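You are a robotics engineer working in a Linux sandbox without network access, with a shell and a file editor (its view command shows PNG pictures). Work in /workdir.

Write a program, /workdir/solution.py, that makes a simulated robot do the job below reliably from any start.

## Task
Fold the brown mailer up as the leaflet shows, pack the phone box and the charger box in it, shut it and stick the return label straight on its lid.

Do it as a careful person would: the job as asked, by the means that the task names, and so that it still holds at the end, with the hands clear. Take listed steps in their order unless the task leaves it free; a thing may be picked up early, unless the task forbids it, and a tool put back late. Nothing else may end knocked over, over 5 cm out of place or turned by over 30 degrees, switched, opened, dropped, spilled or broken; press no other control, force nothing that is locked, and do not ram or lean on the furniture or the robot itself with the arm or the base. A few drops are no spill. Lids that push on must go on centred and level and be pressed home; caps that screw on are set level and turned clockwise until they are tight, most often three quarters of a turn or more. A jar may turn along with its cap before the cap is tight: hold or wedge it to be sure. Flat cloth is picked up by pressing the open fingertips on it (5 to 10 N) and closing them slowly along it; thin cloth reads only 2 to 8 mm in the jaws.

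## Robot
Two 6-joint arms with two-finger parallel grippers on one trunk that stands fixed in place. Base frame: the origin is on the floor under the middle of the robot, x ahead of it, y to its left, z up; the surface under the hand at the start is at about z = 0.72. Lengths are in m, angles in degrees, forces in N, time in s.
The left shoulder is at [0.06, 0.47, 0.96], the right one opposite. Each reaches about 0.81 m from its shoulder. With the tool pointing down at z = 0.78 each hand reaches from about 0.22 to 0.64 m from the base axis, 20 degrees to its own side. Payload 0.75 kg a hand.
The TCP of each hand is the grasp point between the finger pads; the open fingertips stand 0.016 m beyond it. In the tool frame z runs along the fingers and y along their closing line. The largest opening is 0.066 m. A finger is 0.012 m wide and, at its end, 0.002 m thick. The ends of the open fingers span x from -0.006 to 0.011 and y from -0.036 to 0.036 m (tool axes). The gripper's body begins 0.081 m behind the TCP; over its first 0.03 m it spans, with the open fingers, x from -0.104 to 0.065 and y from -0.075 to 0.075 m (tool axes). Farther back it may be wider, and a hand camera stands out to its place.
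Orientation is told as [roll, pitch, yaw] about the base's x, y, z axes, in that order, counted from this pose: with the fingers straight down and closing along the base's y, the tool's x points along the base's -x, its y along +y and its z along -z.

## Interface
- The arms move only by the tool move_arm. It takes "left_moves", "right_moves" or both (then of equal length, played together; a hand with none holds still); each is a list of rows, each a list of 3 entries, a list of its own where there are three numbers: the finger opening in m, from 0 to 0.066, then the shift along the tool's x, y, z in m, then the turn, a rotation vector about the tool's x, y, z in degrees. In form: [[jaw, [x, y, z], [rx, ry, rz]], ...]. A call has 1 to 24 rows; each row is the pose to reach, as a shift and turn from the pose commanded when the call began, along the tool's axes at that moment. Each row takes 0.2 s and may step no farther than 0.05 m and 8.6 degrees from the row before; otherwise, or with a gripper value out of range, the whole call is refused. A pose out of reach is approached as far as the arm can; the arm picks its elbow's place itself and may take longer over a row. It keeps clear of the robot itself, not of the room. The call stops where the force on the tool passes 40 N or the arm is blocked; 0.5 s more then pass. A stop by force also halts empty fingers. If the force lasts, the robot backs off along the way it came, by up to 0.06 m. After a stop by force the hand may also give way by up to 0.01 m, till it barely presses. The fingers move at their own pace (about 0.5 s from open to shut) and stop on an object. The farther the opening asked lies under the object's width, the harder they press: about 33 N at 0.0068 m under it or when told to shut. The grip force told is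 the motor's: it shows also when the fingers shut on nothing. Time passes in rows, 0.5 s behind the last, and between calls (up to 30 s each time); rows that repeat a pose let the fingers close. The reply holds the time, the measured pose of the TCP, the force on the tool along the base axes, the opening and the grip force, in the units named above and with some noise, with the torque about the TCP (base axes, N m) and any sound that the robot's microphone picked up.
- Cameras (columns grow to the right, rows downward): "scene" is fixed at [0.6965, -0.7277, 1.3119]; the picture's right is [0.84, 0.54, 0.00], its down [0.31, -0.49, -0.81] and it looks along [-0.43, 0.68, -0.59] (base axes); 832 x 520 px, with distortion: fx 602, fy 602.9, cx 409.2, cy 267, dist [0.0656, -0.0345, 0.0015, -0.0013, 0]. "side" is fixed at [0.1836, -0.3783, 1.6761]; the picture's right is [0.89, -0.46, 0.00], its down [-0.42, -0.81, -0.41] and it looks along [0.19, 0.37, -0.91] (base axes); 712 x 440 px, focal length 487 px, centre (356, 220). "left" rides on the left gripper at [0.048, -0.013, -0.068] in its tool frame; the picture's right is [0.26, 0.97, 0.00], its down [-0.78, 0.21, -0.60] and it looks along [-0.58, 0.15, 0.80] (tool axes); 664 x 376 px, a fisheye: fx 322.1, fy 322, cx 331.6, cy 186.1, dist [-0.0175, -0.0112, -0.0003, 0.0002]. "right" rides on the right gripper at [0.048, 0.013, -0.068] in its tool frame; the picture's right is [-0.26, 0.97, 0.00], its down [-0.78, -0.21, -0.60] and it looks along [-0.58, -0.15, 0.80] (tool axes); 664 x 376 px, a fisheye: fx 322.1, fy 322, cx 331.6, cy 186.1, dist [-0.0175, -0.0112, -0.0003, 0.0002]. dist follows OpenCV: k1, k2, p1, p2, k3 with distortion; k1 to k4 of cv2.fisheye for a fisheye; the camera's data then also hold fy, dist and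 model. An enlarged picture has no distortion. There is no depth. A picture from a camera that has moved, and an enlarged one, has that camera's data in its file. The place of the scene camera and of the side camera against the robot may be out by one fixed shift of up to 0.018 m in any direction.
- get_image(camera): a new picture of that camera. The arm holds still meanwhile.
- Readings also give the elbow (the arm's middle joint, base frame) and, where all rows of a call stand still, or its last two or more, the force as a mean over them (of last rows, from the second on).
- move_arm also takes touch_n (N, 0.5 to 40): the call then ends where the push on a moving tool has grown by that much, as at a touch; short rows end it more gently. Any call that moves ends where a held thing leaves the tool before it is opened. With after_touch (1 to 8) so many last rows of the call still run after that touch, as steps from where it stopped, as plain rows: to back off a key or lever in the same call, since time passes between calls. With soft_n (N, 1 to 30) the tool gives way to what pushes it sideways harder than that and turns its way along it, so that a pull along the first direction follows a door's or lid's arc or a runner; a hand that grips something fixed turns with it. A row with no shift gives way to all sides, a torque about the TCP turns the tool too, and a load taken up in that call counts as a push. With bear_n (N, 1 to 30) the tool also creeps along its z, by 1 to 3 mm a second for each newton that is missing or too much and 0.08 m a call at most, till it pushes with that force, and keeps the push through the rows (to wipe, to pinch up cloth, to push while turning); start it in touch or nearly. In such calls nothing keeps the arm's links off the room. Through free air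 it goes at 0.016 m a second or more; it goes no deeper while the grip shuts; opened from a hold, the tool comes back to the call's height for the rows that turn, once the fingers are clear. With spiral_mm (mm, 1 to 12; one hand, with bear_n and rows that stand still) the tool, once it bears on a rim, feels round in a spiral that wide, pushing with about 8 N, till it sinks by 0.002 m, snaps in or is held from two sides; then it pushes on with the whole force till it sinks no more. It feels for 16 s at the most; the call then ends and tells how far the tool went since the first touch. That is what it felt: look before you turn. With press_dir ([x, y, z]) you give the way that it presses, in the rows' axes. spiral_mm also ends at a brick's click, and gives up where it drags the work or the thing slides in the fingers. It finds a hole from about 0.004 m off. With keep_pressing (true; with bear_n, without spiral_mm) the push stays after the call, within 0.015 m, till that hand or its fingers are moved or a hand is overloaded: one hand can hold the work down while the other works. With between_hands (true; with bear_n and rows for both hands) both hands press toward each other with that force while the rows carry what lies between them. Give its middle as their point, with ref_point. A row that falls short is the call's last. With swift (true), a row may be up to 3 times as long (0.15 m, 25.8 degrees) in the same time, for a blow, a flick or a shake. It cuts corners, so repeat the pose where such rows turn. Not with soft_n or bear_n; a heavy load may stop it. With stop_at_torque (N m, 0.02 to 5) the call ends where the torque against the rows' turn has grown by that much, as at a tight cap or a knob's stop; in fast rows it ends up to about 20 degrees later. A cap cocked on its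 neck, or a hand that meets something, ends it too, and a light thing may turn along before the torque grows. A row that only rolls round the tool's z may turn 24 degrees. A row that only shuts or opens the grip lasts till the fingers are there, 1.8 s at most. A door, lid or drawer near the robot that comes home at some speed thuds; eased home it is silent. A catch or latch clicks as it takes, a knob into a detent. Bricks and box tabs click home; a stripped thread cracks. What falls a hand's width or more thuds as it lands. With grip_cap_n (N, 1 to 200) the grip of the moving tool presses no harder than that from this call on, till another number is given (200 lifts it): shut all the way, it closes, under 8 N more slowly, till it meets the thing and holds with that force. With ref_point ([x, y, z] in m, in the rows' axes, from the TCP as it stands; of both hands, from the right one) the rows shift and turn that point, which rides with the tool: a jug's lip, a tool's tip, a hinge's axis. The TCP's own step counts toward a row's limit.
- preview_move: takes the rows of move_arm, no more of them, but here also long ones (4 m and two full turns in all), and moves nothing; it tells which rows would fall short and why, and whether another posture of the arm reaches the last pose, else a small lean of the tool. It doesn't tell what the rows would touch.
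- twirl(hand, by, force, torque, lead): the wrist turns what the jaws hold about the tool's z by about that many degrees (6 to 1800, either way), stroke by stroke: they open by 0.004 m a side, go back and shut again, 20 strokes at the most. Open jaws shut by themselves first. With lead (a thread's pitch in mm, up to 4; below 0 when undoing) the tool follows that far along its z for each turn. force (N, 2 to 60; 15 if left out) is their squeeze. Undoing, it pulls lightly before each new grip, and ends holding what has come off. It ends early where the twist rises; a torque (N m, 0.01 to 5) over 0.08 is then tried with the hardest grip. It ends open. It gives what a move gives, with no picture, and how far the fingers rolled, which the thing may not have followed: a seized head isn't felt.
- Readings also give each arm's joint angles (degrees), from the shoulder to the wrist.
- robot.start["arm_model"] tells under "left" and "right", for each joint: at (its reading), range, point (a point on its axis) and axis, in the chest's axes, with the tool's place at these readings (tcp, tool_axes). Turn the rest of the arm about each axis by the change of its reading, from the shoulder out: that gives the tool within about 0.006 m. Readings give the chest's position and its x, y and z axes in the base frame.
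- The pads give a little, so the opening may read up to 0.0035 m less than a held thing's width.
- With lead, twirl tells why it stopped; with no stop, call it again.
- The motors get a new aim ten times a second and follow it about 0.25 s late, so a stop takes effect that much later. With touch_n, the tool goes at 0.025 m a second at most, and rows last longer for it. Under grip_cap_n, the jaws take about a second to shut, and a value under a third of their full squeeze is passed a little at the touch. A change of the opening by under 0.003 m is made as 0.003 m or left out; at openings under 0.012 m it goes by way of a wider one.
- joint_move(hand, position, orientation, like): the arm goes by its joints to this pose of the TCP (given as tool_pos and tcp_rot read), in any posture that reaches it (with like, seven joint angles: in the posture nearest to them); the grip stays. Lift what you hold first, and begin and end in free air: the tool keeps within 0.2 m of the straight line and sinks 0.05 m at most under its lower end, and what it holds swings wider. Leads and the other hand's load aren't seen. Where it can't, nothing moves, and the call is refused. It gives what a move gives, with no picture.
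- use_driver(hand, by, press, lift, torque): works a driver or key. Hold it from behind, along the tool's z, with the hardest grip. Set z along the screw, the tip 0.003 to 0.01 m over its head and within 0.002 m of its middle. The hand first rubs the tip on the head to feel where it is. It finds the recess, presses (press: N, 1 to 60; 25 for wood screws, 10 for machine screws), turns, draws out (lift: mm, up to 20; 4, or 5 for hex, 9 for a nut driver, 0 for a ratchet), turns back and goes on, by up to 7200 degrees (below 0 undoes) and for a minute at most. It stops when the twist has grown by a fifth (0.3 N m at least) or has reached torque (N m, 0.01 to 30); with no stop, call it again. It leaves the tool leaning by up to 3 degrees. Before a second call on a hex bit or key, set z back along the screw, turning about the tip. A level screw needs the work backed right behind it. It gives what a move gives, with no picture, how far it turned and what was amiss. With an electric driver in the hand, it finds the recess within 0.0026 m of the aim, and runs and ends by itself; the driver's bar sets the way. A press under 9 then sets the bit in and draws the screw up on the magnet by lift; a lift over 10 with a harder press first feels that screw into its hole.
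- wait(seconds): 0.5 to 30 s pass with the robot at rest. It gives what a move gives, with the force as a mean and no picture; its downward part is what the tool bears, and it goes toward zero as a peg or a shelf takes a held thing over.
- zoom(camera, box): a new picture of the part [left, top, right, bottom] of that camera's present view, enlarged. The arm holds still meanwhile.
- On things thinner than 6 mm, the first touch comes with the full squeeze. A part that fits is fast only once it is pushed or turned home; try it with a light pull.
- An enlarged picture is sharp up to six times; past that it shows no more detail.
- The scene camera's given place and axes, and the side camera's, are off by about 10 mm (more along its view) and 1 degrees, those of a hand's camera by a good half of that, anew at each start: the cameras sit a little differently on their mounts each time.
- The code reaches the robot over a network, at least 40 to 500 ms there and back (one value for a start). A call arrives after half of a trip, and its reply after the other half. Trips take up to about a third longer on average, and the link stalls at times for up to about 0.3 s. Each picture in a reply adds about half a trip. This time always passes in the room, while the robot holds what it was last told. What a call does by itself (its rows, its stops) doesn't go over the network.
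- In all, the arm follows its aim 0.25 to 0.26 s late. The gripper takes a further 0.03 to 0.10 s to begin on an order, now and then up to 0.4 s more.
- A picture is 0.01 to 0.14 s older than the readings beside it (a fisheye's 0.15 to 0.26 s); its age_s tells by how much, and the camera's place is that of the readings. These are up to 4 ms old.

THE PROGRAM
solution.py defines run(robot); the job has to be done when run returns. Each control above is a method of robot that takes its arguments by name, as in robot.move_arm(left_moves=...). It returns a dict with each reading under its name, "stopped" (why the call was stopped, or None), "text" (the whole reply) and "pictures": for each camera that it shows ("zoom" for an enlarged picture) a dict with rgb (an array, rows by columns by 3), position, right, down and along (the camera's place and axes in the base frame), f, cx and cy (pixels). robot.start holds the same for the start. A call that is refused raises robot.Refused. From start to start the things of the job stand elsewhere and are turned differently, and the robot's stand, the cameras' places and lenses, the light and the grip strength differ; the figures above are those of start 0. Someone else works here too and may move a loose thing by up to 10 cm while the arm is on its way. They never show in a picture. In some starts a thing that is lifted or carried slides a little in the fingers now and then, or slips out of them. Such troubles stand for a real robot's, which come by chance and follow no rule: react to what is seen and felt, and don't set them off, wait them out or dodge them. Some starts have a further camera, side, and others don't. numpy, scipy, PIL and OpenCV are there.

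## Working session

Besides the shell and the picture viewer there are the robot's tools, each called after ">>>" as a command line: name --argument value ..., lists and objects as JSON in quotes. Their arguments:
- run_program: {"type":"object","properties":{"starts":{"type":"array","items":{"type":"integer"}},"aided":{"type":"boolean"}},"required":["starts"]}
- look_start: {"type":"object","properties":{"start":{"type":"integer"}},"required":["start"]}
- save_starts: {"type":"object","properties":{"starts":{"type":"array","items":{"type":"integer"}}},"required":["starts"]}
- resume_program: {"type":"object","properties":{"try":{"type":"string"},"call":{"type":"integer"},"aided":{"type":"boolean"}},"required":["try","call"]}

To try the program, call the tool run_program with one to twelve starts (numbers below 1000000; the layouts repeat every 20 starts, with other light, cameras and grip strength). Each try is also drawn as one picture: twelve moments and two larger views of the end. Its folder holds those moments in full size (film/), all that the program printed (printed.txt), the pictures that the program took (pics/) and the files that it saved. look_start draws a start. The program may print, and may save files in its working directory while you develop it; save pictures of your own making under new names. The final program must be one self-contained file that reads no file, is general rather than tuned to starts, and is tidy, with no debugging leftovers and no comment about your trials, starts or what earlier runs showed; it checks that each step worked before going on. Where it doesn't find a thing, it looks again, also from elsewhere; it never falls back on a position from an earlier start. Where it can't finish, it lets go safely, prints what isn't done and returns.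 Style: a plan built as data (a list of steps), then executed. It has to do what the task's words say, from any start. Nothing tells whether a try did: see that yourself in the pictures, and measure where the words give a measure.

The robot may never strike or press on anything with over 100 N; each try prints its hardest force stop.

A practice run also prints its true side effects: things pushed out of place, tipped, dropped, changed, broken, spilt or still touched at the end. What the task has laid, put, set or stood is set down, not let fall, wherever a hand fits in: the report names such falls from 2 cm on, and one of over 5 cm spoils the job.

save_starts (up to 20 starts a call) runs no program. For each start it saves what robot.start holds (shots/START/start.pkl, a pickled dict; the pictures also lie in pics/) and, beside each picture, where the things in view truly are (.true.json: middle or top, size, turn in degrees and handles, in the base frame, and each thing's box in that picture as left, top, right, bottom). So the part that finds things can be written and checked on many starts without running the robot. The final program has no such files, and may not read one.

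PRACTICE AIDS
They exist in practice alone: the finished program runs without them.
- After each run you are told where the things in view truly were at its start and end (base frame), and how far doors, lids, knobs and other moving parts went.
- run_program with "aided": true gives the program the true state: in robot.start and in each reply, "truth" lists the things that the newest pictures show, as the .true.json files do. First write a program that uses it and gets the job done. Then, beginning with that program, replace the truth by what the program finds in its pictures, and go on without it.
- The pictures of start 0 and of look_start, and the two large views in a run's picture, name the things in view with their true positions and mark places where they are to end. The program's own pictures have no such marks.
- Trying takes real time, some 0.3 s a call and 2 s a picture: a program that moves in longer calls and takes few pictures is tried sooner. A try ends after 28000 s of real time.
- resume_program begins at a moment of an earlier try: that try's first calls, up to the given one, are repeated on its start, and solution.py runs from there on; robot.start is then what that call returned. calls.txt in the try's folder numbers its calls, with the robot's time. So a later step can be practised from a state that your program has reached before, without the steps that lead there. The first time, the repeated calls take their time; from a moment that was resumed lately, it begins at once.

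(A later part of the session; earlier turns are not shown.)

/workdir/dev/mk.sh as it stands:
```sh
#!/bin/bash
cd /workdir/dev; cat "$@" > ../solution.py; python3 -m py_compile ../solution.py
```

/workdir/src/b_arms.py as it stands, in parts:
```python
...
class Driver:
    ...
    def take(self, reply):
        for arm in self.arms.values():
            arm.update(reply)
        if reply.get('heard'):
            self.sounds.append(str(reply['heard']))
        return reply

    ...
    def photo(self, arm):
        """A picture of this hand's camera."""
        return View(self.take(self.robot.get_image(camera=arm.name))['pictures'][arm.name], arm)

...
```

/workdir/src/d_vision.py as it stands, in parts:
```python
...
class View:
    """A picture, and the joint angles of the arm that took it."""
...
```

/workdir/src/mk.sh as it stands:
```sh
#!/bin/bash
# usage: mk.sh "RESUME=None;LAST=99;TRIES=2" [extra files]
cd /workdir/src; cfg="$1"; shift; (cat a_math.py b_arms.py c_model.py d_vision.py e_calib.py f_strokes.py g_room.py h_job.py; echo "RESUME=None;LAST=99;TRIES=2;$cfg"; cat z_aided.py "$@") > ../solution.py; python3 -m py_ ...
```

```bash
cd /workdir/src; cat g_room.py h_job.py z_aided.py
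```

```text
# ---------------------------------------------------------------- room for the strokes

# Solids of the hand, from (x0, x1, y0, y1) at one distance behind the fingertips to the next.
FINGER = (((-2.5, 7.5, 0, 2), 0), ((-9, 14, 1.5, 11.5), 25), ((-22, 25, 4.5, 31), 75), ((-22, 25, 6, 41), 97))
HAND_BODY = ((((-20, 20, -62, 62), 95), ((-20, 20, -62, 62), 115)),
             (((-32, 32, -32, 32), 115), ((-32, 32, -32, 32), 240)),
             (((-110, -60, -22, 22), 110), ((-110, -25, -22, 22), 155)),
             (((35, 65, -30, 30), 82), ((25, 65, -30, 30), 115)))
PLATFORM_X, PLATFORM_TOP = 0.178, 117       # the robot's own stand
FAR_X = 0.615                               # the work stays on this side of the leaflets
CARD_ALLOWANCE = 10                         # the card may come this much nearer to a thing than a hand
CELL, CELLS = 5, 241


def skin(sections, step=9):
    """Points on the surface of a solid, in the tool frame (mm)."""
    points = []
    for (a, near), (b, far) in zip(sections, sections[1:]):
        for t in np.linspace(0, 1, int((far - near) / step) + 2):
            x0, x1, y0, y1 = np.add(a, t * np.subtract(b, a))
            corners = np.array([(x0, y0), (x1, y0), (x1, y1), (x0, y1)])
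            ring = np.r_[along(corners, step)[0], np.c_[corners, np.zeros(4)]]
            points.append(ring + [0, 0, 16 - near - t * (far - near)])
    return np.vstack(points)


FINGER_SKIN, BODY_SKIN = skin(FINGER), np.vstack([skin(part) for part in HAND_BODY])


def hand_points(T, jaw):
    finger = FINGER_SKIN + [0, jaw / 2, 0]
    return apply(T, np.vstack([finger, finger * [1, -1, 1], BODY_SKIN]) / 1e3)


def card_points(angles):
    frames = fold(angles)
    return np.vstack([apply(frames[name], along(panel.outline, 8)[0]) for name, panel in PANELS.items()])


class Thing(namedtuple('Thing', 'pose size')):
    """A block: the pose of its top's middle, and its length, width and height."""

    def corners(self):
        return apply(self.pose, np.array([(1, 1, 0), (-1, 1, 0), (-1, -1, 0), (1, -1, 0)]) * self.size / 2)

    def rim(self):
        return np.r_[along(self.corners()[:, :2], 0.012)[0][:, :2], self.pose[None, :2, 3]]

    def height(self):
        return (self.pose[2, 3] - TABLE) * 1e3


class Sweep:
    """The space that a stroke takes up, in the mailer's frame, and the arms' ways through it."""

    def __init__(self, stroke, side, angles):
        self.card = card_points(angles) if angles is not None else np.zeros((0, 3))
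        self.legs, points = [], []
        for hand in (1, -1):
            last = None
            for who, verb, ways, options in stroke:
                if hand * side not in who:
                    continue
                if verb == 'turn':
                    last = None
                    self.legs.append((hand, options['flip'], []))
                for way in ways:
                    T = way.pose(hand)
                    count = int(max(np.divide(apart(last[0], T), (0.012, 8)))) + 1 if last else 1
                    for t in np.arange(1, count + 1) / count:
                        at, jaw = (blend(last[0], T, t), last[1] + t * (way.jaw - last[1])) if last else (T, way.jaw)
                        points.append(hand_points(at, jaw) * 1e3)
                        if t == 1 or round(t * count) % 3 == 0:
                            self.legs[-1][2].append(at)
                    last = T, way.jaw
        self.points, self.maps = np.vstack(points), {}
        everything = np.r_[self.card, self.points]
        self.hulls = [cv2.convexHull(np.float32(np.r_[p[p[:, 2] < height, :2], [[0, 0]]]))[:, 0]
                      for p, height in ((self.points, PLATFORM_TOP), (everything, 80), (everything, 18))]

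    def distances(self, height):
        """A map of the distance (mm) to the nearest swept point below a height."""
        height = round(height)
        if height not in self.maps:
            maps = []
            for points in (self.card, self.points):
                cells = np.clip(points[points[:, 2] < height, :2] / CELL + CELLS / 2, 0, CELLS - 1).astype(int)
                taken = np.zeros((CELLS, CELLS), np.uint8)
                taken[cells[:, 0], cells[:, 1]] = 1
                taken = cv2.morphologyEx(taken, cv2.MORPH_CLOSE, np.ones((3, 3), np.uint8))
                for outline in cv2.findContours(taken, cv2.RETR_EXTERNAL, cv2.CHAIN_APPROX_SIMPLE)[0]:
                    cv2.fillPoly(taken, [outline], 1)
                outside, inside = (cv2.distanceTransform(m, cv2.DIST_L2, 5) for m in (1 - taken, taken))
                maps.append((np.minimum(outside, CELLS) - inside - 0.5) * CELL)
            self.maps[height] = np.minimum(maps[0] + CARD_ALLOWANCE, maps[1])
        return self.maps[height]

    def clearance(self, places, things):
        """The gap (mm) to the nearest thing for each place (x, y, yaw) of the mailer."""
        x, y, c, s = places[:, :1], places[:, 1:2], np.cos(places[:, 2:]), np.sin(places[:, 2:])
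        gap = np.full(len(places), 99.)
        for thing in things:
            dx, dy = thing.rim()[:, 0] - x, thing.rim()[:, 1] - y
            u, v = (np.clip(w * 1e3 / CELL + CELLS / 2, 0, CELLS - 1).astype(int)
                    for w in (c * dx + s * dy, c * dy - s * dx))
            gap = np.minimum(gap, self.distances(thing.height() + 9)[u, v].min(1))
        return gap

    def margins(self, places, right_y):
        """The gaps (mm) left to the robot's stand, to the far limit and to the things on the right."""
        def extent(hull, axis):
            yaw = places[:, 2:] - axis * np.pi / 2
            return places[:, axis, None] * 1e3 + np.cos(yaw) * hull[:, 0] - np.sin(yaw) * hull[:, 1]

        return np.c_[extent(self.hulls[0], 0).min(1) - PLATFORM_X * 1e3,
                     FAR_X * 1e3 - extent(self.hulls[1], 0).max(1), extent(self.hulls[2], 1).min(1) - right_y * 1e3]

    def leeway(self, place, arms):
        """The least leeway (degrees) of the arms' joints with the mailer at this place."""
        box, least = planar(*place), 99
        for hand, flip, poses in self.legs:
            q = postures(hand, box @ poses[0])[flip]
            to_read = inv(arms[hand].error(q)) @ box
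            for T in poses:
                q = ik(hand, to_read @ T, q)
                least = min(least, leeway(q))
            if least < 0:
                break
        return least


PLACES = np.array([(x, y, rad(yaw)) for x in np.arange(0.27, 0.451, 0.005)
                   for y in np.arange(-0.16, 0.161, 0.01) for yaw in range(-24, 25, 4)])


def span(places, place):
    """How far places lie from another, in mm, a degree counting as two."""
    return norm((places - place) * (1e3, 1e3, 2 * deg(1)), axis=-1)


def shortfall(value, wanted):
    """A cost that begins where a margin is less than wanted, and rises steeply once none is left."""
    return np.maximum(wanted - value, 0) + 10 * np.maximum(-value, 0)


class Planner:
    """Chooses where on the table the mailer lies for a stroke, and how it is towed there."""

    def __init__(self, arms, things, right_y):
        self.arms, self.things, self.right_y = arms, things, right_y

    def crowding(self, sweep, places):
        return (2 * shortfall(sweep.clearance(places, self.things), 22)
                + shortfall(sweep.margins(places, self.right_y), 6) @ (3, 1, 1))

    def strain(self, sweep, place):
        return 4 * shortfall(sweep.leeway(place, self.arms), 7)

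    def cost(self, sweep, place, ideal):
        return self.crowding(sweep, place[None])[0] + self.strain(sweep, place) + 0.15 * span(place, ideal)

    def tow(self, tows, start, end):
        """The cost and the index of the best way to tow the mailer from start to end."""
        path = np.linspace(start, end, 8)
        costs = []
        for sweep in tows:
            margins = sweep.margins(path, self.right_y)
            gaps = np.c_[sweep.clearance(path, self.things) - 12, margins[:, 1:]]
            costs.append(3 * np.maximum(np.minimum(gaps[0], 0) - gaps.min(0), 0).sum()
                         + 3 * shortfall(margins[:, 0].min(), 2)
                         + 4 * shortfall(min(sweep.leeway(place, self.arms) for place in (start, end)), 3))
            if costs[-1] == 0:
                break
        return min(costs), int(np.argmin(costs))

    def best(self, sweeps, tows, now, ideal, fee):
        """The cheapest (cost, index of the sweep, place, index of the tow); a tow costs a fee."""
        best = min((self.cost(sweep, now, ideal) + 6 * k, k, now, None) for k, sweep in enumerate(sweeps))
        travel = 0.15 * span(PLACES, ideal) + 0.04 * span(PLACES, now) + fee
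        for k, sweep in enumerate(sweeps):
            costs = self.crowding(sweep, PLACES) + travel + 6 * k
            tried = []
            for i in np.argsort(costs):
                if costs[i] >= best[0] or len(tried) > 400:
                    break
                if any(span(PLACES[i], place) < min(excess / 4, 30) for place, excess in tried):
                    continue
                cost = costs[i] + self.strain(sweep, PLACES[i])
                if cost < best[0]:
                    extra, tow = self.tow(tows, now, PLACES[i])
                    cost += extra
                    if cost < best[0]:
                        best = cost, k, PLACES[i], tow
                tried.append((PLACES[i], cost - best[0]))
        return best


# ---------------------------------------------------------------- the job

TAG = {1: 'L', -1: 'R'}


class Job:
    """What is known of the table, and the steps of the work."""

    def __init__(self, robot):
        self.robot, self.drive = robot, Driver(robot)
        self.arms = self.drive.arms
        self.box, self.angles = None, dict.fromkeys(PANELS, 0.)
        self.things, self.packed, self.right_y = {}, [], -0.27

    # Looking.

    def lookout(self, side):
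        x, y, yaw = xy_yaw(self.box)
        frame = planar(max(x, 0.31), np.clip(y, -0.08, 0.08), np.clip(yaw, -0.2, 0.2))
        self.drive.perform(move('turn', LOOKOUT, flip=False), side, frame)

    def survey(self):
        """Find the flat blank and calibrate the arms and their cameras on it."""
        self.box = find_blank([View(camera) for camera in self.robot.start['pictures'].values()])
        sightings = []
        self.lookout(-1)
        for side, arm in self.arms.items():
            for T in survey_poses(side, self.box[1, 3]):
                self.drive.move({arm: [Aim(T, 0.066, np.zeros(3))]}, step=45, turn=8, hold=2)
                view = self.drive.photo(arm)
                seen, count, miss = fit_flat(view.camera, self.box, view.pose())
                if count > 80 and miss < 0.5:
                    sightings.append((view, inv(self.box) @ seen))
            self.lookout(side)
        self.box, misses = calibrate(self.arms, sightings, self.box)
        print('survey', len(misses), (misses * 1e3).round(1))
        for arm in self.arms.values():
            arm.row = arm.row._replace(aim=arm.row.aim._replace(pose=arm.error(arm.row.q) @ fk(arm.side, arm.row.q)))
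        self.look()
        for name in ('phone', 'charger', 'label'):
            self.find(name)

    # Making room and working.

    def tow_holds(self):
        if self.angles['lid'] > 45:
            return TOWS_LID
        if self.packed or min(self.angles['topL'], self.angles['topR']) > 80:
            return TOWS_WALL
        return TOWS_FLAT if self.angles['back'] < 20 else TOWS_BASE

    def tow(self, way, place):
        """Slide the mailer to a place with a fingertip of each hand."""
        def tips():
            return np.array([apply(arm.pose(), TIP)[:2] for arm in self.arms.values()])

        self.drive.perform(press(way, 7, BOTH), 1, self.box)
        start = aimed = self.box
        before, goal = tips(), planar(*place, self.box[2, 3])
        for gain in (1, 0.9, 0.9, 0.9):
            aimed = planar(*xy_yaw(blend(np.eye(4), goal @ inv(self.box), gain) @ aimed), start[2, 3])
            self.drive.perform(move('go', way.but(push=(0, 0, -7)), who=BOTH, step=8, turn=3, hold=1), 1, aimed)
            after = tips()
            turn = rz(np.angle(complex(*(after[0] - after[1])) / complex(*(before[0] - before[1]))))
            self.box = pose(np.r_[after.mean(0), 0] - turn @ np.r_[before.mean(0), 0], turn) @ start
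            if span(xy_yaw(self.box), place) < 4:
                break
        self.drive.perform(move('relax', who=BOTH) + release(way, BOTH), 1, self.box)
        self.look()

    def make_room(self, options, ideal):
        """Lay the mailer where one of the (stroke, side) options has room, and return its index."""
        sweeps = [Sweep(stroke, side, self.angles) for stroke, side in options]
        holds = self.tow_holds()
        tows = [Sweep(press(way, 7, BOTH), 1, self.angles) for way in holds]
        for fee in (15, 35, 80, np.inf):
            planner = Planner(self.arms, list(self.things.values()), self.right_y)
            cost, k, place, tow = planner.best(sweeps, tows, xy_yaw(self.box), np.r_[ideal, 0], fee)
            self.note_plan(planner, sweeps[k], cost, k, place, tow)
            if tow is None:
                return k
            self.tow(holds[tow], place)

    def work(self, stroke, side):
        self.drive.perform(stroke, side, self.box)
        self.look()

    def work_at(self, ideal, *options):
        self.work(*options[self.make_room(options, ideal)])

    def folded(self, **least):
        return all(self.angles[name] >= angle for name, angle in least.items())

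    # The steps.

    def raise_wall(self, wall):
        if self.angles[wall] > 35:
            options = [(wall_stroke(wall, *take_standing_wall(wall, self.angles[wall], self.angles[f'{wall}_ear{TAG[side]}']),
                                    further=True), side) for side in (1, -1)]
            return self.work_at((0.32, 0.04), *options)
        pinch = pinch_stroke(82 if wall == 'back' else -80, 146.5)
        options = [(wall_stroke(wall, *take_flat_wall(wall, turn)), side)
                   for side in (1, -1) for turn in ((10, -8) if wall == 'back' else (-10,))]
        stroke, side = options[self.make_room([(pinch + stroke, side) for stroke, side in options], (0.32, 0.04))]
        ear = f'{wall}_ear{TAG[side]}'
        if self.angles[ear] < 7:
            self.work(pinch, side)
        if self.angles[ear] < 7:
            raise Trouble('the ear has not come up')
        self.work(stroke, side)

    def loosen_side(self, side):
        self.work_at((0.35, 0.04 * side), (pinch_stroke(-20, 220.2, 36, 180), side))

    def fold_ears(self, side):
        walls = [wall for wall in ('back', 'front') if self.angles[f'{wall}_ear{TAG[side]}'] < 78]
        self.work_at((0.355, 0.03 * side), (held(sum(map(ear_stroke, walls), []), HOLD_BASE, 22), side))

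    def roll_side(self, side):
        self.make_room([(held(side_stroke(), HOLD_BASE, 20) + seat_stroke(), side)], (0.355, 0.03 * side))
        self.work(held(side_stroke(), HOLD_BASE, 20), side)
        if self.angles['top' + TAG[side]] < 75:
            raise Trouble('the inner wall has not stayed down')
        self.work(seat_stroke(), side)

    def grasps(self, name):
        """Ways (cost, frame, pitch, orientation, put) to take a box, leaning as far as reach demands."""
        x, y, yaw = xy_yaw(self.things[name].pose)
        out = unit([x, y, 0] - shoulder(1) * [1, 1, 0])
        azimuth = np.arctan2(out[1], out[0])
        for quarter, put in enumerate(PUTS[name]):
            frame = planar(x, y, azimuth + (yaw + (quarter + 1) * np.pi / 2 - azimuth) % np.pi - np.pi / 2)
            toward = frame[:3, :3].T @ np.cross(out, UP)
            for pitch, roll in product(range(0, 36, 4), (0, 4, 8)):
                R = ry(rad(pitch) * np.sign(toward[1])) @ rx(rad(roll) * np.sign(toward[0])) @ DOWN
                spare = min(leeway(postures(1, inv(self.arms[1].error(self.arms[1].q)) @ frame @ at_tip(p, R))[0])
                            for p in (0.004 * UP, 0.11 * UP - 0.02 * frame[:3, :3].T @ out))
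                yield 4 * shortfall(spare, 5) + 0.5 * pitch + roll + 6 * quarter, frame, pitch, R, put

    def pack(self, name):
        self.make_room([(put_stroke(PUTS[name][0]) + wing_stroke(), 1)], (0.36, 0.03))
        self.find(name)
        _, frame, pitch, R, put = min(self.grasps(name), key=lambda grasp: grasp[0])
        print('grasp', round(_), pitch, put.jaw)
        above = Way(110 * UP + 20 * frame[:3, :3].T @ unit((shoulder(1) - frame[:3, 3]) * [1, 1, 0]), R, 66)
        holding = move('feel', least=put.jaw - 5, most=put.jaw + 3)
        self.drive.perform(move('turn', above, flip=False) + pick_stroke(R) + holding
                           + move('go', above.but(grip=0), step=15, hold=1) + holding, 1, frame)
        del self.things[name]
        self.drive.perform(put_stroke(put.but(R=put.R @ ry(-rad(pitch)))), 1, self.box)
        self.packed.append(name)
        self.look()

    def fold_wings(self):
        self.work_at((0.36, 0.02), (wing_stroke(), 1))

    def crease_tuck(self):
        stroke = crease_stroke(self.angles['lid'], self.angles['tuck'])
        self.make_room([(held(stroke + tuck_stroke(), HOLD_WALL, 22), 1)], (0.36, 0.03))
        self.work(held(crease_stroke(self.angles['lid'], self.angles['tuck']), HOLD_WALL, 22), 1)

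    def tuck_in(self):
        self.work(held(tuck_stroke(), HOLD_WALL, 22), 1)

    def shut_lid(self):
        self.work(shut_stroke(), 1)

    def stick_label(self):
        place = xy_yaw(self.find('label').pose)
        planner = Planner(self.arms, [self.things['feeder']], self.right_y)

        def cost(turn, slope, flip):
            sweep = Sweep(peel_stroke(turn, slope, flip), -1, None)
            return (3 * shortfall(sweep.margins(place[None], self.right_y)[0, 0], 8) + planner.strain(sweep, place)
                    + 3 * shortfall(sweep.points[:, 2].min(), 30) + 0.3 * turn + abs(slope - 22))

        grasp = min(product(range(0, 91, 15), (16, 22, 28, 34), (False, True)), key=lambda key: cost(*key))
        print('label', grasp, round(cost(*grasp)))
        options = [stick_stroke(grasp[0], flip) for flip in (False, True)]
        k = self.make_room([(stroke + smooth_stroke(), -1) for stroke in options], (0.39, 0.))
        self.drive.perform(peel_stroke(*grasp), -1, planar(*place))
        del self.things['label']
        self.work(options[k], -1)
        self.packed.append('label')
        self.work(smooth_stroke(), -1)

    def back_off(self):
        """Let go, and draw both hands out of the work."""
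        for arm in self.arms.values():
            T = arm.pose()
            if apply(T, TIP)[2] < TABLE + 0.13:
                jaw = min(0.066, arm.width + 0.012) if arm.grip > 3 else arm.width
                back = pose(-0.05 * T[:3, 2]) @ T
                above = pose(UP * max(0, TABLE + 0.14 - apply(back, TIP)[2])) @ back
                self.drive.move({arm: [Aim(T, jaw, np.zeros(3))]}, hold=2, grip_cap_n=200)
                self.drive.move({arm: [Aim(X, jaw, np.zeros(3)) for X in (back, above)]}, step=15)


Step = namedtuple('Step', 'title act arguments done')
PLAN = [
    Step('find the mailer', Job.survey, (), lambda job: 'label' in job.things),
    Step('raise the front wall', Job.raise_wall, ('front',), lambda job: job.folded(front=84)),
    Step('raise the back wall', Job.raise_wall, ('back',), lambda job: job.folded(back=84)),
    Step('loosen the left side', Job.loosen_side, (1,), lambda job: job.folded(innerL=7)),
    Step('loosen the right side', Job.loosen_side, (-1,), lambda job: job.folded(innerR=7)),
    Step('fold the left ears in', Job.fold_ears, (1,), lambda job: job.folded(front_earL=78, back_earL=78)),
    Step('fold the right ears in', Job.fold_ears, (-1,), lambda job: job.folded(front_earR=78, back_earR=78)),
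    Step('roll the left side over', Job.roll_side, (1,), lambda job: job.folded(outerL=84, topL=84)),
    Step('roll the right side over', Job.roll_side, (-1,), lambda job: job.folded(outerR=84, topR=84)),
    Step('pack the phone box', Job.pack, ('phone',), lambda job: 'phone' in job.packed),
    Step('pack the charger box', Job.pack, ('charger',), lambda job: 'charger' in job.packed),
    Step('fold the lid\'s wings in', Job.fold_wings, (), lambda job: job.folded(lid=45, wingL=78, wingR=78)),
    Step('crease the tuck flap', Job.crease_tuck, (), lambda job: job.folded(tuck=45)),
    Step('tuck the flap in', Job.tuck_in, (), lambda job: job.folded(lid=65, tuck=82)),
    Step('shut the lid', Job.shut_lid, (), lambda job: job.folded(lid=86, tuck=80)),
    Step('stick the label on', Job.stick_label, (), lambda job: 'label' in job.packed),
]
# ---- development harness (truth aid, logging)
import pickle, glob, time, traceback
np.set_printoptions(precision=3,suppress=True,linewidth=170)
SHORT={'front wall':'front','back wall':'back','lid':'lid','tuck flap':'tuck'}
CENT={'front':(-85.6,0),'back':(85.9,0),'lid':(170.2,0),'tuck':(251.5,0)}
for w,s,g in(('left','L',1),('right','R',-1)):
    for a,k,c in(('front ear','front_ear',(-84.5,119.5)),('back ear','back_ear',(84.5,119.5)),('lid wing','wing',(171.5,109)),('outer wall','outer',(0,127.7)),('wall top','top',(0,160.7)),('inner wall','inner',(0,192.7))):
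        SHORT[w+' '+a]=k+s; CENT[k+s]=(c[0],c[1]*g)
class Spy:
    def __init__(s,robot): s.r=robot; s.Refused=robot.Refused; s.start=robot.start; s.truth={}; s.now={}; s.n=0; s.t=0; s.log=[]; s.seen(robot.start); s.told={}; s.dB=np.eye(4); s.tag=''
    def seen(s,r):
        s.t=r.get('time',s.t); now={SHORT.get(t['name'].replace('brown mailer ',''),t['name']):t for t in r.get('truth',[])}; s.now.update(now); s.truth.update(now)
        odd=[l for l in r['text'].split('\n') if l.startswith(('stopped','heard')) or 'short' in l and 'joints allow' not in l]
        if odd: print('   !',round(s.t),str(odd)[:170])
    def __getattr__(s,name):
        def call(**kw): r=getattr(s.r,name)(**kw); s.n+=1; s.seen(r); return r
        return call
    def angles(s): return {k:v['now'] for k,v in s.truth.items() if k in PANELS}
    def box(s):
        F=fold(s.angles()); T=s.now; m=s.truth['brown mailer']; ks=[k for k in T if k in CENT and abs(T[k]['centre'][2]-0.7215)<0.002]
        P=np.array([[0,0]]+[apply(F[k],np.r_[CENT[k],0])[:2]/1e3 for k in ks]); Q=np.array([m['centre'][:2]]+[T[k]['centre'][:2] for k in ks])
        return planar(*least_squares(lambda x:np.r_[(P@rz(x[2])[:2,:2].T+x[:2]-Q).ravel(),0.05*(x[2]-rad(m['yaw']+90))],[0,0,0]).x)
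_photo=Driver.photo
def photo(self,arm):
    v=_photo(self,arm); s=self.robot
    s.log.append(dict(c=v.camera,side=arm.side,q=v.q,cal=arm.calibration,T=v.pose(),width=arm.width,tag=s.tag,truth=dict(s.truth),now=list(s.now),t=s.t,other=self.arms[-arm.side].pose())); return v
Driver.photo=photo
def true_look(self):
    s=self.robot; s.now={}; first=not s.told
    for side in(1,-1): self.lookout(side)
    for side in(1,-1): self.drive.photo(self.arms[side])
    if first: s.dB=self.box@inv(s.box()); s.told={'base':0}; print('dB',(self.box[:3,3]-s.box()[:3,3])*1e3)
    before=dict(box=self.box,angles=dict(self.angles))
    D=inv(self.box)@s.dB@s.box(); self.box=s.dB@s.box(); self.angles.update(s.angles())
    for e in s.log[-2:]: e.update(look=True,before=before,box=self.box,angles=dict(self.angles),now=list(s.now))
    A={k:v for k,v in self.angles.items() if abs(v-s.told.get(k,0))>2.5}; s.told.update(A)
    print(f'  {s.t:.0f}s',' '.join(f'{k}={v:.0f}' for k,v in A.items()),'| moved',(D[:2,3]*1e3).round(),deg(xy_yaw(D)[2]).round())
def true_find(self,name):
    s=self.robot; key={'label':'return label'}.get(name,name+' box'); s.tag='find '+name
    side=-1 if name=='label' else 1; t=s.truth.get(key); p=np.array(t['centre']) if t else np.array([0.45,0.28*side,0.75])
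    out=unit((p-shoulder(side))*[1,1,0]); az=np.arctan2(out[1],out[0]); h=0.17 if side>0 else 0.13
    self.drive.swing(self.arms[side],Aim(at_tip(p-out*0.10+UP*h,rz(az)@DOWN),0.066,np.zeros(3))); self.drive.photo(self.arms[side]); t=s.truth[key]
    if name=='label':
        T=s.dB@planar(*t['centre'][:2],rad(t['yaw']+90),0.795); self.things['label']=Thing(T,np.array([0.08,0.06,0])); self.things['feeder']=Thing(T@pose([0.043,0,0]),np.array([0.118,0.12,0.075]))
        if abs(t['centre'][2]-0.795)>0.002: raise RuntimeError('label down')
    else: self.things[name]=Thing(s.dB@planar(*t['centre'][:2],rad(t['yaw']),0.738),np.array(t['size']))
    return self.things[name]
def note_plan(self,planner,sweep,cost,k,place,tow):
    print(f'  plan {cost:.0f} opt{k} {place[:2]} {deg(place[2]):.0f} tow={tow} gap {sweep.clearance(place[None],planner.things)[0]:.0f} margin {sweep.margins(place[None],self.right_y).min():.0f} lee {sweep.leeway(place,self.arms):.0f}')
Job.note_plan=note_plan
if not hasattr(Job,'look'): Job.look=true_look
if not hasattr(Job,'find'): Job.find=true_find
def checkpoint(job,i):
    s=job.robot; st=dict(i=i,cal={k:a.calibration for k,a in job.arms.items()},rows={k:tuple([a.row.command,tuple(a.row.aim),a.row.q,a.trailing,a.trim]) for k,a in job.arms.items()},things={k:tuple(t) for k,t in job.things.items()},dB=s.dB,truth=s.truth,told=s.told,
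        job={k:v for k,v in vars(job).items() if k not in('robot','drive','arms','things')},t=s.t)
    pickle.dump(st,open(f'ck{i:02d}.pkl','wb'))
def restore(job,path):
    st=pickle.load(open(path,'rb')); s=job.robot; vars(job).update(st['job']); s.dB=st['dB']; s.truth={**st['truth'],**s.truth}; s.told=st['told']; job.things={k:Thing(*t) for k,t in st['things'].items()}
    for k,a in job.arms.items(): a.calibration=st['cal'][k]; c,aim,q,a.trailing,a.trim=st['rows'][k]; a.row=Row(c,Aim(*aim),q)
    return st['i']
def run(robot):
    s=Spy(robot); job=Job(s); first=0; t0=time.time()
    try:
        if RESUME: first=restore(job,glob.glob(f'/workdir/runs/{RESUME[0]:03d}_*/ck{RESUME[1]:02d}.pkl')[0])
        for i,step in list(enumerate(PLAN))[first:LAST+1]:
            checkpoint(job,i); print(f'{i} {step.title} @{s.n}')
            for attempt in range(TRIES):
                if step.done(job): break
                try: s.tag=step.title; step.act(job,*step.arguments)
                except Trouble as e: print('  TROUBLE',e,[(f.name,f.lineno) for f in traceback.extract_tb(e.__traceback__)][1:3]); job.drive.photo(job.arms[1]); job.drive.photo(job.arms[-1]); job.back_off(); job.look()
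            if not step.done(job): print('FAILED',step.title); break
        else: checkpoint(job,LAST+1); print('DONE @',s.n,{k:(v['centre'],v['yaw'],v['tilt']) for k,v in s.truth.items() if k in('return label','phone box','charger box','brown mailer')})
    except Exception as e: print(repr(e),[(f.name,f.lineno) for f in traceback.extract_tb(e.__traceback__)])
    print('real',round(time.time()-t0)); pickle.dump(s.log,open('log.pkl','wb'))
```

```bash
cd /workdir/src; ./mk.sh "TRIES=2"
```

```text
(no output)
```

>>> run_program --starts '[0,2,4]' --aided true

```text
start 0: the program ran to its end; ended at 7 s after 4 calls; force stops 0; side effects: none; picture: runs/058_start0/film.png
truly, at the start (base frame, m): brown mailer middle [0.232, -0.017, 0.721], turned -86.0 degrees; phone box middle [0.59, 0.134, 0.729], turned -25.0 degrees; brown mailer inside top [0.236, -0.017, 0.723], turned -86.0 degrees; charger box middle [0.458, 0.197, 0.729], turned -1.0 degrees; return label middle [0.398, -0.395, 0.795], turned -94.0 degrees; brown mailer right back ear middle [0.324, -0.131, 0.721], turned to 0.0 degrees (shut 90.0, open 0.0); brown mailer right lid wing middle [0.41, -0.114, 0.721], turned to 0.0 degrees (shut 90.0, open 0.0); brown mailer left lid wing middle [0.396, 0.102, 0.721], turned to 0.0 degrees (shut 90.0, open 0.0); brown mailer left back ear middle [0.309, 0.108, 0.721], turned to 0.0 degrees (shut 90.0, open 0.0); brown mailer right wall top middle [0.242, -0.178, 0.721], turned to 0.0 degrees (shut 90.0, open 0.0); brown mailer right inner wall middle [0.244, -0.21, 0.721], turned to 0.0 degrees (shut 90.0, open 0.0); brown mailer right outer wall middle [0.24, -0.145, 0.721], turned to -0.0 degrees (shut 90.0, open 0.0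); brown mailer lid middle [0.402, -0.006, 0.721], turned to -0.0 degrees (shut 90.0, open 0.0); brown mailer back wall middle [0.318, -0.011, 0.721], turned to -0.0 degrees (shut 90.0, open 0.0); brown mailer left wall top middle [0.221, 0.144, 0.721], turned to 0.0 degrees (shut 90.0, open 0.0); brown mailer left outer wall middle [0.224, 0.111, 0.721], turned to -0.0 degrees (shut 90.0, open 0.0)
truly, at the end (base frame, m): brown mailer middle [0.232, -0.017, 0.721], turned -86.0 degrees; phone box middle [0.59, 0.134, 0.729], turned -25.0 degrees; brown mailer inside top [0.236, -0.017, 0.723], turned -86.0 degrees; charger box middle [0.458, 0.197, 0.729], turned -1.0 degrees; return label middle [0.398, -0.395, 0.795], turned -94.0 degrees; brown mailer right inner wall middle [0.244, -0.21, 0.721], turned to 0.0 degrees (shut 90.0, open 0.0); brown mailer right wall top middle [0.242, -0.178, 0.721], turned to 0.0 degrees (shut 90.0, open 0.0); brown mailer right back ear middle [0.324, -0.131, 0.721], turned to 0.0 degrees (shut 90.0, open 0.0); brown mailer right outer wall middle [0.24, -0.145, 0.721], turned to -0.0 degrees (shut 90.0, open 0.0); brown mailer left back ear middle [0.309, 0.108, 0.721], turned to 0.0 degrees (shut 90.0, open 0.0); brown mailer left inner wall middle [0.219, 0.176, 0.721], turned to 0.0 degrees (shut 90.0, open 0.0); label feeder middle [0.441, -0.398, 0.757], turned -94.0 degrees; brown mailer left lid wing middle [0.396, 0.102, 0.721], turned to 0.0 degrees (shut 90.0, open 0.0); brown mailer left wall top middle [0.221, 0.144, 0.721], turned to 0.0 degrees (shut 90.0, open 0.0); brown mailer right lid wing middle [0.41, -0.114, 0.721], turned to 0.0 degrees (shut 90.0, open 0.0); brown mailer left outer wall middle [0.224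, 0.111, 0.721], turned to -0.0 degrees (shut 90.0, open 0.0)
truly, parts that move: brown mailer right back ear turns from 90 (shut) to 0 (open) degrees: 0 at the start, 0 to 0 on the way, 0 at the end; brown mailer right lid wing turns from 90 (shut) to 0 (open) degrees: 0 at the start, 0 to 0 on the way, 0 at the end; brown mailer left lid wing turns from 90 (shut) to 0 (open) degrees: 0 at the start, 0 to 0 on the way, 0 at the end; brown mailer left back ear turns from 90 (shut) to 0 (open) degrees: 0 at the start, 0 to 0 on the way, 0 at the end; brown mailer right wall top turns from 90 (shut) to 0 (open) degrees: 0 at the start, 0 to 0 on the way, 0 at the end; brown mailer right inner wall turns from 90 (shut) to 0 (open) degrees: 0 at the start, 0 to 0 on the way, 0 at the end; brown mailer right outer wall turns from 90 (shut) to 0 (open) degrees: -0 at the start, -0 to -0 on the way, -0 at the end; brown mailer lid turns from 90 (shut) to 0 (open) degrees: -0 at the start, -0 to -0 on the way, -0 at the end
0 find the mailer @1
KeyError('left_tcp_rot') [('run', 1392), ('survey', 1135), ('photo', 1348), ('photo', 380), ('take', 297), ('update', 238)]
real 3

start 2: the program ran to its end; ended at 7 s after 4 calls; force stops 0; side effects: none; picture: runs/058_start2/film.png
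truly, at the start (base frame, m): brown mailer middle [0.263, -0.011, 0.721], turned -106.0 degrees; phone box middle [0.521, 0.186, 0.729], turned -61.0 degrees; brown mailer inside top [0.267, -0.012, 0.723], turned -106.0 degrees; charger box middle [0.412, 0.263, 0.729], turned -58.0 degrees; return label middle [0.425, -0.266, 0.795], turned -121.0 degrees; brown mailer left inner wall middle [0.316, 0.174, 0.721], turned to 0.0 degrees (shut 90.0, open 0.0); brown mailer left wall top middle [0.307, 0.143, 0.721], turned to 0.0 degrees (shut 90.0, open 0.0); brown mailer left outer wall middle [0.298, 0.112, 0.721], turned to -0.0 degrees (shut 90.0, open 0.0); brown mailer left back ear middle [0.377, 0.081, 0.721], turned to 0.0 degrees (shut 90.0, open 0.0); brown mailer right back ear middle [0.311, -0.15, 0.721], turned to 0.0 degrees (shut 90.0, open 0.0); brown mailer right lid wing middle [0.397, -0.163, 0.721], turned to 0.0 degrees (shut 90.0, open 0.0); brown mailer back wall middle [0.346, -0.035, 0.721], turned to -0.0 degrees (shut 90.0, open 0.0); brown mailer left front ear middle [0.214, 0.127, 0.721], turned to -0.0 degrees (shut 90.0, open 0.0); brown mailer right outer wall middle [0.227, -0.134, 0.721], turned to -0.0 degrees (shut 90.0, open 0.0); brown mailer lid middle [0.427, -0.058, 0.721], turned to -0.0 degrees (shut 90.0, open 0.0); brown mailer left lid wing middle [0.457, 0.046, 0.721], turned to 0.0 degrees (shut 90.0, open 0.0)
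truly, at the end (base frame, m): brown mailer middle [0.263, -0.011, 0.721], turned -106.0 degrees; phone box middle [0.521, 0.186, 0.729], turned -61.0 degrees; brown mailer inside top [0.267, -0.012, 0.723], turned -106.0 degrees; charger box middle [0.412, 0.263, 0.729], turned -58.0 degrees; return label middle [0.425, -0.266, 0.795], turned -121.0 degrees; brown mailer right inner wall middle [0.209, -0.197, 0.721], turned to 0.0 degrees (shut 90.0, open 0.0); brown mailer left inner wall middle [0.316, 0.174, 0.721], turned to 0.0 degrees (shut 90.0, open 0.0); brown mailer right wall top middle [0.218, -0.166, 0.721], turned to 0.0 degrees (shut 90.0, open 0.0); brown mailer right back ear middle [0.311, -0.15, 0.721], turned to 0.0 degrees (shut 90.0, open 0.0); brown mailer left wall top middle [0.307, 0.143, 0.721], turned to 0.0 degrees (shut 90.0, open 0.0); brown mailer right outer wall middle [0.227, -0.134, 0.721], turned to -0.0 degrees (shut 90.0, open 0.0); brown mailer left outer wall middle [0.298, 0.112, 0.721], turned to -0.0 degrees (shut 90.0, open 0.0); brown mailer right lid wing middle [0.397, -0.163, 0.721], turned to 0.0 degrees (shut 90.0, open 0.0); brown mailer left back ear middle [0.377, 0.081, 0.721], turned to 0.0 degrees (shut 90.0, open 0.0); label feeder middle [0.462, -0.288, 0.757], turned -121.0 degrees; brown mailer left front ear middle [0.214, 0.127, 0.721], turned to -0.0 degrees (shut 90.0, open 0.0)
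truly, parts that move: brown mailer left inner wall turns from 90 (shut) to 0 (open) degrees: 0 at the start, 0 to 0 on the way, 0 at the end; brown mailer left wall top turns from 90 (shut) to 0 (open) degrees: 0 at the start, 0 to 0 on the way, 0 at the end; brown mailer left outer wall turns from 90 (shut) to 0 (open) degrees: -0 at the start, -0 to -0 on the way, -0 at the end; brown mailer left back ear turns from 90 (shut) to 0 (open) degrees: 0 at the start, 0 to 0 on the way, 0 at the end; brown mailer right back ear turns from 90 (shut) to 0 (open) degrees: 0 at the start, 0 to 0 on the way, 0 at the end; brown mailer right lid wing turns from 90 (shut) to 0 (open) degrees: 0 at the start, 0 to 0 on the way, 0 at the end; brown mailer back wall turns from 90 (shut) to 0 (open) degrees: -0 at the start, -0 to -0 on the way, -0 at the end; brown mailer left front ear turns from 90 (shut) to 0 (open) degrees: -0 at the start, -0 to -0 on the way, -0 at the end
0 find the mailer @1
KeyError('left_tcp_rot') [('run', 1392), ('survey', 1135), ('photo', 1348), ('photo', 380), ('take', 297), ('update', 238)]
real 3

start 4: the program ran to its end; ended at 8 s after 4 calls; force stops 0; side effects: none; picture: runs/058_start4/film.png
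truly, at the start (base frame, m): brown mailer middle [0.294, 0.004, 0.721], turned -84.0 degrees; phone box middle [0.471, 0.245, 0.729], turned 47.0 degrees; brown mailer inside top [0.298, 0.004, 0.723], turned -84.0 degrees; charger box middle [0.588, 0.176, 0.729], turned 5.0 degrees; return label middle [0.452, -0.274, 0.795], turned -110.0 degrees; brown mailer right outer wall middle [0.307, -0.124, 0.721], turned to -0.0 degrees (shut 90.0, open 0.0); brown mailer right wall top middle [0.31, -0.157, 0.721], turned to 0.0 degrees (shut 90.0, open 0.0); brown mailer right back ear middle [0.39, -0.107, 0.721], turned to 0.0 degrees (shut 90.0, open 0.0); brown mailer right inner wall middle [0.314, -0.189, 0.721], turned to 0.0 degrees (shut 90.0, open 0.0); brown mailer right front ear middle [0.222, -0.124, 0.721], turned to -0.0 degrees (shut 90.0, open 0.0); brown mailer left back ear middle [0.367, 0.131, 0.721], turned to 0.0 degrees (shut 90.0, open 0.0); brown mailer left lid wing middle [0.454, 0.129, 0.721], turned to 0.0 degrees (shut 90.0, open 0.0); brown mailer back wall middle [0.38, 0.012, 0.721], turned to -0.0 degrees (shut 90.0, open 0.0); brown mailer right lid wing middle [0.476, -0.088, 0.721], turned to 0.0 degrees (shut 90.0, open 0.0); brown mailer left inner wall middle [0.275, 0.196, 0.721], turned to 0.0 degrees (shut 90.0, open 0.0); brown mailer left wall top middle [0.278, 0.164, 0.721], turned to 0.0 degrees (shut 90.0, open 0.0)
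truly, at the end (base frame, m): brown mailer middle [0.294, 0.004, 0.721], turned -84.0 degrees; phone box middle [0.471, 0.245, 0.729], turned 47.0 degrees; brown mailer inside top [0.298, 0.004, 0.723], turned -84.0 degrees; charger box middle [0.588, 0.176, 0.729], turned 5.0 degrees; return label middle [0.452, -0.274, 0.795], turned -110.0 degrees; brown mailer right inner wall middle [0.314, -0.189, 0.721], turned to 0.0 degrees (shut 90.0, open 0.0); brown mailer right wall top middle [0.31, -0.157, 0.721], turned to 0.0 degrees (shut 90.0, open 0.0); brown mailer left inner wall middle [0.275, 0.196, 0.721], turned to 0.0 degrees (shut 90.0, open 0.0); brown mailer right outer wall middle [0.307, -0.124, 0.721], turned to -0.0 degrees (shut 90.0, open 0.0); brown mailer left wall top middle [0.278, 0.164, 0.721], turned to 0.0 degrees (shut 90.0, open 0.0); label feeder middle [0.493, -0.289, 0.757], turned -110.0 degrees; brown mailer left back ear middle [0.367, 0.131, 0.721], turned to 0.0 degrees (shut 90.0, open 0.0); brown mailer right back ear middle [0.39, -0.107, 0.721], turned to 0.0 degrees (shut 90.0, open 0.0); brown mailer left outer wall middle [0.282, 0.131, 0.721], turned to -0.0 degrees (shut 90.0, open 0.0); brown mailer right front ear middle [0.222, -0.124, 0.721], turned to -0.0 degrees (shut 90.0, open 0.0); silver charging socket middle [0.355, -0.405, 0.722], turned -90.0 degrees
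truly, parts that move: brown mailer right outer wall turns from 90 (shut) to 0 (open) degrees: -0 at the start, -0 to -0 on the way, -0 at the end; brown mailer right wall top turns from 90 (shut) to 0 (open) degrees: 0 at the start, 0 to 0 on the way, 0 at the end; brown mailer right back ear turns from 90 (shut) to 0 (open) degrees: 0 at the start, 0 to 0 on the way, 0 at the end; brown mailer right inner wall turns from 90 (shut) to 0 (open) degrees: 0 at the start, 0 to 0 on the way, 0 at the end; brown mailer right front ear turns from 90 (shut) to 0 (open) degrees: -0 at the start, -0 to -0 on the way, -0 at the end; brown mailer left back ear turns from 90 (shut) to 0 (open) degrees: 0 at the start, 0 to 0 on the way, 0 at the end; brown mailer left lid wing turns from 90 (shut) to 0 (open) degrees: 0 at the start, 0 to 0 on the way, 0 at the end; brown mailer back wall turns from 90 (shut) to 0 (open) degrees: -0 at the start, -0 to -0 on the way, -0 at the end
0 find the mailer @1
KeyError('left_tcp_rot') [('run', 1392), ('survey', 1135), ('photo', 1348), ('photo', 380), ('take', 297), ('update', 238)]
real 4
```

```bash
cd /workdir/src; python3 - <<'E'
s=open('b_arms.py').read()
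s=s.replace("return View(self.take(self.robot.get_image(camera=arm.name))['pictures'][arm.name], arm)","return View(self.robot.get_image(camera=arm.name)['pictures'][arm.name], arm)")
open('b_arms.py','w').write(s)
E
./mk.sh "TRIES=2"
```

```text
(no output)
```

>>> run_program --starts '[4]' --aided true

```text
start 4: the program ran to its end; ended at 814 s after 404 calls; force stops 1, the hardest at 40 N; side effects: pa box is still touched; picture: runs/059_start4/film.png
truly, at the start (base frame, m): brown mailer middle [0.294, 0.004, 0.721], turned -84.0 degrees; phone box middle [0.471, 0.245, 0.729], turned 47.0 degrees; brown mailer inside top [0.298, 0.004, 0.723], turned -84.0 degrees; charger box middle [0.588, 0.176, 0.729], turned 5.0 degrees; return label middle [0.452, -0.274, 0.795], turned -110.0 degrees; brown mailer right outer wall middle [0.307, -0.124, 0.721], turned to -0.0 degrees (shut 90.0, open 0.0); brown mailer right wall top middle [0.31, -0.157, 0.721], turned to 0.0 degrees (shut 90.0, open 0.0); brown mailer right back ear middle [0.39, -0.107, 0.721], turned to 0.0 degrees (shut 90.0, open 0.0); brown mailer right inner wall middle [0.314, -0.189, 0.721], turned to 0.0 degrees (shut 90.0, open 0.0); brown mailer right front ear middle [0.222, -0.124, 0.721], turned to -0.0 degrees (shut 90.0, open 0.0); brown mailer left back ear middle [0.367, 0.131, 0.721], turned to 0.0 degrees (shut 90.0, open 0.0); brown mailer left lid wing middle [0.454, 0.129, 0.721], turned to 0.0 degrees (shut 90.0, open 0.0); brown mailer back wall middle [0.38, 0.012, 0.721], turned to -0.0 degrees (shut 90.0, open 0.0); brown mailer right lid wing middle [0.476, -0.088, 0.721], turned to 0.0 degrees (shut 90.0, open 0.0); brown mailer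 left inner wall middle [0.275, 0.196, 0.721], turned to 0.0 degrees (shut 90.0, open 0.0); brown mailer left wall top middle [0.278, 0.164, 0.721], turned to 0.0 degrees (shut 90.0, open 0.0)
truly, at the end (base frame, m): brown mailer middle [0.343, 0.09, 0.721], turned -88.0 degrees; phone box middle [0.474, 0.243, 0.729], turned 50.0 degrees; brown mailer inside top [0.347, 0.09, 0.723], turned -88.0 degrees; charger box middle [0.588, 0.176, 0.729], turned 5.0 degrees; return label middle [0.452, -0.274, 0.795], turned -110.0 degrees; brown mailer front wall middle [0.277, 0.088, 0.749], turned to 71.2 degrees (shut 90.0, open 0.0); brown mailer left front ear middle [0.296, 0.192, 0.756], turned to 69.1 degrees (shut 90.0, open 0.0); brown mailer back wall middle [0.405, 0.092, 0.751], turned to 80.1 degrees (shut 90.0, open 0.0); brown mailer left back ear middle [0.377, 0.185, 0.754], turned to 92.3 degrees (shut 90.0, open 0.0); brown mailer left outer wall middle [0.339, 0.218, 0.722], turned to 0.6 degrees (shut 90.0, open 0.0); brown mailer left wall top middle [0.338, 0.251, 0.722], turned to 0.3 degrees (shut 90.0, open 0.0); brown mailer lid middle [0.419, 0.093, 0.834], turned to 0.0 degrees (shut 90.0, open 0.0); brown mailer left lid wing middle [0.415, 0.201, 0.835], turned to 1.3 degrees (shut 90.0, open 0.0); brown mailer right front ear middle [0.282, -0.032, 0.748], turned to 1.7 degrees (shut 90.0, open 0.0); brown mailer right outer wall middle [0.347, -0.038, 0.722], turned to 0.2 degrees (shut 90.0, open 0.0); brown mailer left inner wall middle [0.337, 0.282, 0.729], turned to 13.2 degrees (shut 90.0, open 0.0)
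truly, parts that move: brown mailer right outer wall turns from 90 (shut) to 0 (open) degrees: -0 at the start, -1.1 to 1 on the way, 0.2 at the end; brown mailer right wall top turns from 90 (shut) to 0 (open) degrees: 0 at the start, -1.4 to 5.1 on the way, 0 at the end; brown mailer right back ear turns from 90 (shut) to 0 (open) degrees: 0 at the start, -9.2 to 0.6 on the way, -8.3 at the end; brown mailer right inner wall turns from 90 (shut) to 0 (open) degrees: 0 at the start, -1.5 to 34.4 on the way, 12.5 at the end; brown mailer right front ear turns from 90 (shut) to 0 (open) degrees: -0 at the start, -31.5 to 2.2 on the way, 1.7 at the end; brown mailer left back ear turns from 90 (shut) to 0 (open) degrees: 0 at the start, -41.2 to 172 on the way, 92.3 at the end; brown mailer left lid wing turns from 90 (shut) to 0 (open) degrees: 0 at the start, -0.6 to 8.9 on the way, 1.3 at the end; brown mailer back wall turns from 90 (shut) to 0 (open) degrees: -0 at the start, -0 to 145.2 on the way, 80.1 at the end
ved [ 2. -1.] 1.0
  196s front=83 front_earL=-0 | moved [0. 1.] -0.0
  plan 2 opt0 [0.327 0.026] -2 tow=None gap 22 margin 8 lee 22
  260s front=88 front_earR=-16 | moved [1. 2.] -0.0
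2 raise the back wall @122
  plan 26 opt1 [0.295 0.03 ] 0 tow=0 gap 22 margin 10 lee 14
  288s  | moved [6. 2.] -2.0
  plan 38 opt1 [0.301 0.031] -2 tow=None gap 8 margin 21 lee 13
  310s back_earL=13 | moved [ 2. -4.] 1.0
  382s front=93 back=81 back_earL=3 front_earR=2 | moved [0. 8.] -3.0
  plan 16 opt0 [0.303 0.034] -4 tow=None gap 15 margin 11 lee 22
  450s front=88 back=86 back_earL=-9 back_earR=-9 | moved [ 3. 23.] -1.0
3 loosen the left side @199
  plan 12 opt0 [0.307 0.057] -5 tow=None gap 40 margin 4 lee 22
  471s innerL=13 | moved [ 2. -4.] 0.0
4 loosen the right side @212
  plan 20 opt0 [ 0.345 -0.03 ] 0 tow=1 gap 24 margin 6 lee 24
  504s front=81 back=79 | moved [3. 7.] -4.0
  plan 4 opt0 [ 0.349 -0.022] -5 tow=None gap 22 margin 15 lee 23
  524s innerR=12 | moved [1. 3.] -0.0
5 fold the left ears in @243
  plan 20 opt0 [0.335 0.02 ] 4 tow=0 gap 22 margin 9 lee 22
  554s  | moved [ 7. -9.] -6.0
  plan 39 opt0 [0.335 0.02 ] 4 tow=0 gap 22 margin 9 lee 22
  580s  | moved [ 3. -3.] -3.0
  plan 42 opt0 [0.341 0.016] -0 tow=None gap 2 margin 30 lee 20
   ! 622 ['stopped in row 2 (left hand): the held thing left the tool; the commanded pose is now the measured one']
  646s front=88 back=82 front_earL=3 back_earL=36 | moved [ 0. -5.] -1.0
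  plan 19 opt0 [0.335 0.02 ] 4 tow=0 gap 22 margin 9 lee 22
  673s  | moved [ 3. -1.] -3.0
  plan 39 opt0 [0.335 0.02 ] 4 tow=0 gap 22 margin 9 lee 22
  703s front=83 | moved [ 3. -2.] -4.0
  plan 42 opt0 [0.34  0.019] -0 tow=None gap 2 margin 29 lee 20
  764s front=87 back=85 front_earL=88 back_earL=93 | moved [2. 1.] -1.0
6 fold the right ears in @374
  plan 38 opt0 [0.335 0.1  ] 0 tow=0 gap 22 margin 24 lee 13
  799s front=71 back=80 front_earL=69 | moved [ 10. -11.] -0.0
  plan 45 opt0 [0.345 0.09 ] 1 tow=None gap 8 margin 33 lee 14
  TROUBLE it found no way there; nothing moved [('fold_ears', 1222), ('work_at', 1194)]
   ! 814 ['stopped in row 2 (left hand): the force on the tool passed its limit at 40 N (the readings are from after the stop); the commanded pose is now the measured one']
Trouble('stopped in row 2 (left hand): the force on the tool passed its limit at 40 N (the readings are from after the stop); the commanded pose is now the measured one') [('run', 1393), ('back_off', 1300), ('move', 315), ('send', 339)]
real 523
```

```bash
cd /workdir/runs/059_start4; head -30 printed.txt; ls; ls pics | head -50; tail -12 calls.txt | cut -c1-400
```

```text
0 find the mailer @1
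survey 16 [0.5 0.7 0.4 1.5 0.3 0.6 0.2 0.4 0.6 0.3 0.4 0.9 0.4 0.8 0.5 0.4]
dB [ 2.179 -1.348  1.106]
  69s  | moved [-0.  0.] 0.0
1 raise the front wall @46
  plan 20 opt0 [0.325 0.03 ] -4 tow=0 gap 22 margin 7 lee 23
  105s  | moved [-2. -1.] 0.0
  plan 2 opt0 [0.325 0.027] -3 tow=None gap 28 margin 6 lee 23
  128s front_earL=14 | moved [ 2. -1.] 1.0
  196s front=83 front_earL=-0 | moved [0. 1.] -0.0
  plan 2 opt0 [0.327 0.026] -2 tow=None gap 22 margin 8 lee 22
  260s front=88 front_earR=-16 | moved [1. 2.] -0.0
2 raise the back wall @122
  plan 26 opt1 [0.295 0.03 ] 0 tow=0 gap 22 margin 10 lee 14
  288s  | moved [6. 2.] -2.0
  plan 38 opt1 [0.301 0.031] -2 tow=None gap 8 margin 21 lee 13
  310s back_earL=13 | moved [ 2. -4.] 1.0
  382s front=93 back=81 back_earL=3 front_earR=2 | moved [0. 8.] -3.0
  plan 16 opt0 [0.303 0.034] -4 tow=None gap 15 margin 11 lee 22
  450s front=88 back=86 back_earL=-9 back_earR=-9 | moved [ 3. 23.] -1.0
3 loosen the left side @199
  plan 12 opt0 [0.307 0.057] -5 tow=None gap 40 margin 4 lee 22
  471s innerL=13 | moved [ 2. -4.] 0.0
4 loosen the right side @212
  plan 20 opt0 [ 0.345 -0.03 ] 0 tow=1 gap 24 margin 6 lee 24
  504s front=81 back=79 | moved [3. 7.] -4.0
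  plan 4 opt0 [ 0.349 -0.022] -5 tow=None gap 22 margin 15 lee 23
  524s innerR=12 | moved [1. 3.] -0.0
5 fold the left ears in @243
  plan 20 opt0 [0.335 0.02 ] 4 tow=0 gap 22 margin 9 lee 22
calls.txt
ck00.pkl
ck01.pkl
ck02.pkl
ck03.pkl
ck04.pkl
ck05.pkl
ck06.pkl
film
film.png
log.pkl
pics
printed.txt
solution.py
000_left.json
000_left.png
000_right.json
000_right.png
000_scene.json
000_scene.png
000_side.json
000_side.png
005_left.json
005_left.png
007_left.json
007_left.png
010_left.json
010_left.png
012_left.json
012_left.png
015_left.json
015_left.png
017_left.json
017_left.png
020_left.json
020_left.png
023_left.json
023_left.png
026_right.json
026_right.png
029_right.json
029_right.png
031_right.json
031_right.png
034_right.json
034_right.png
036_right.json
036_right.png
039_right.json
039_right.png
041_right.json
041_right.png
044_right.json
044_right.png
049_left.json
049_left.png
050_right.json
050_right.png
052_left.json
052_left.png
055_left.json
055_left.png
057_right.json
057_right.png
392 798.8 s joint_move
393 799.0 s get_image
394 799.4 s get_image
395 800.7 s move_arm
396 802.9 s joint_move
397 806.1 s move_arm
398 807.3 s move_arm
399 809.9 s move_arm
400 811.4 s move_arm
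401 811.9 s get_image
402 812.4 s get_image
403 813.6 s move_arm
```

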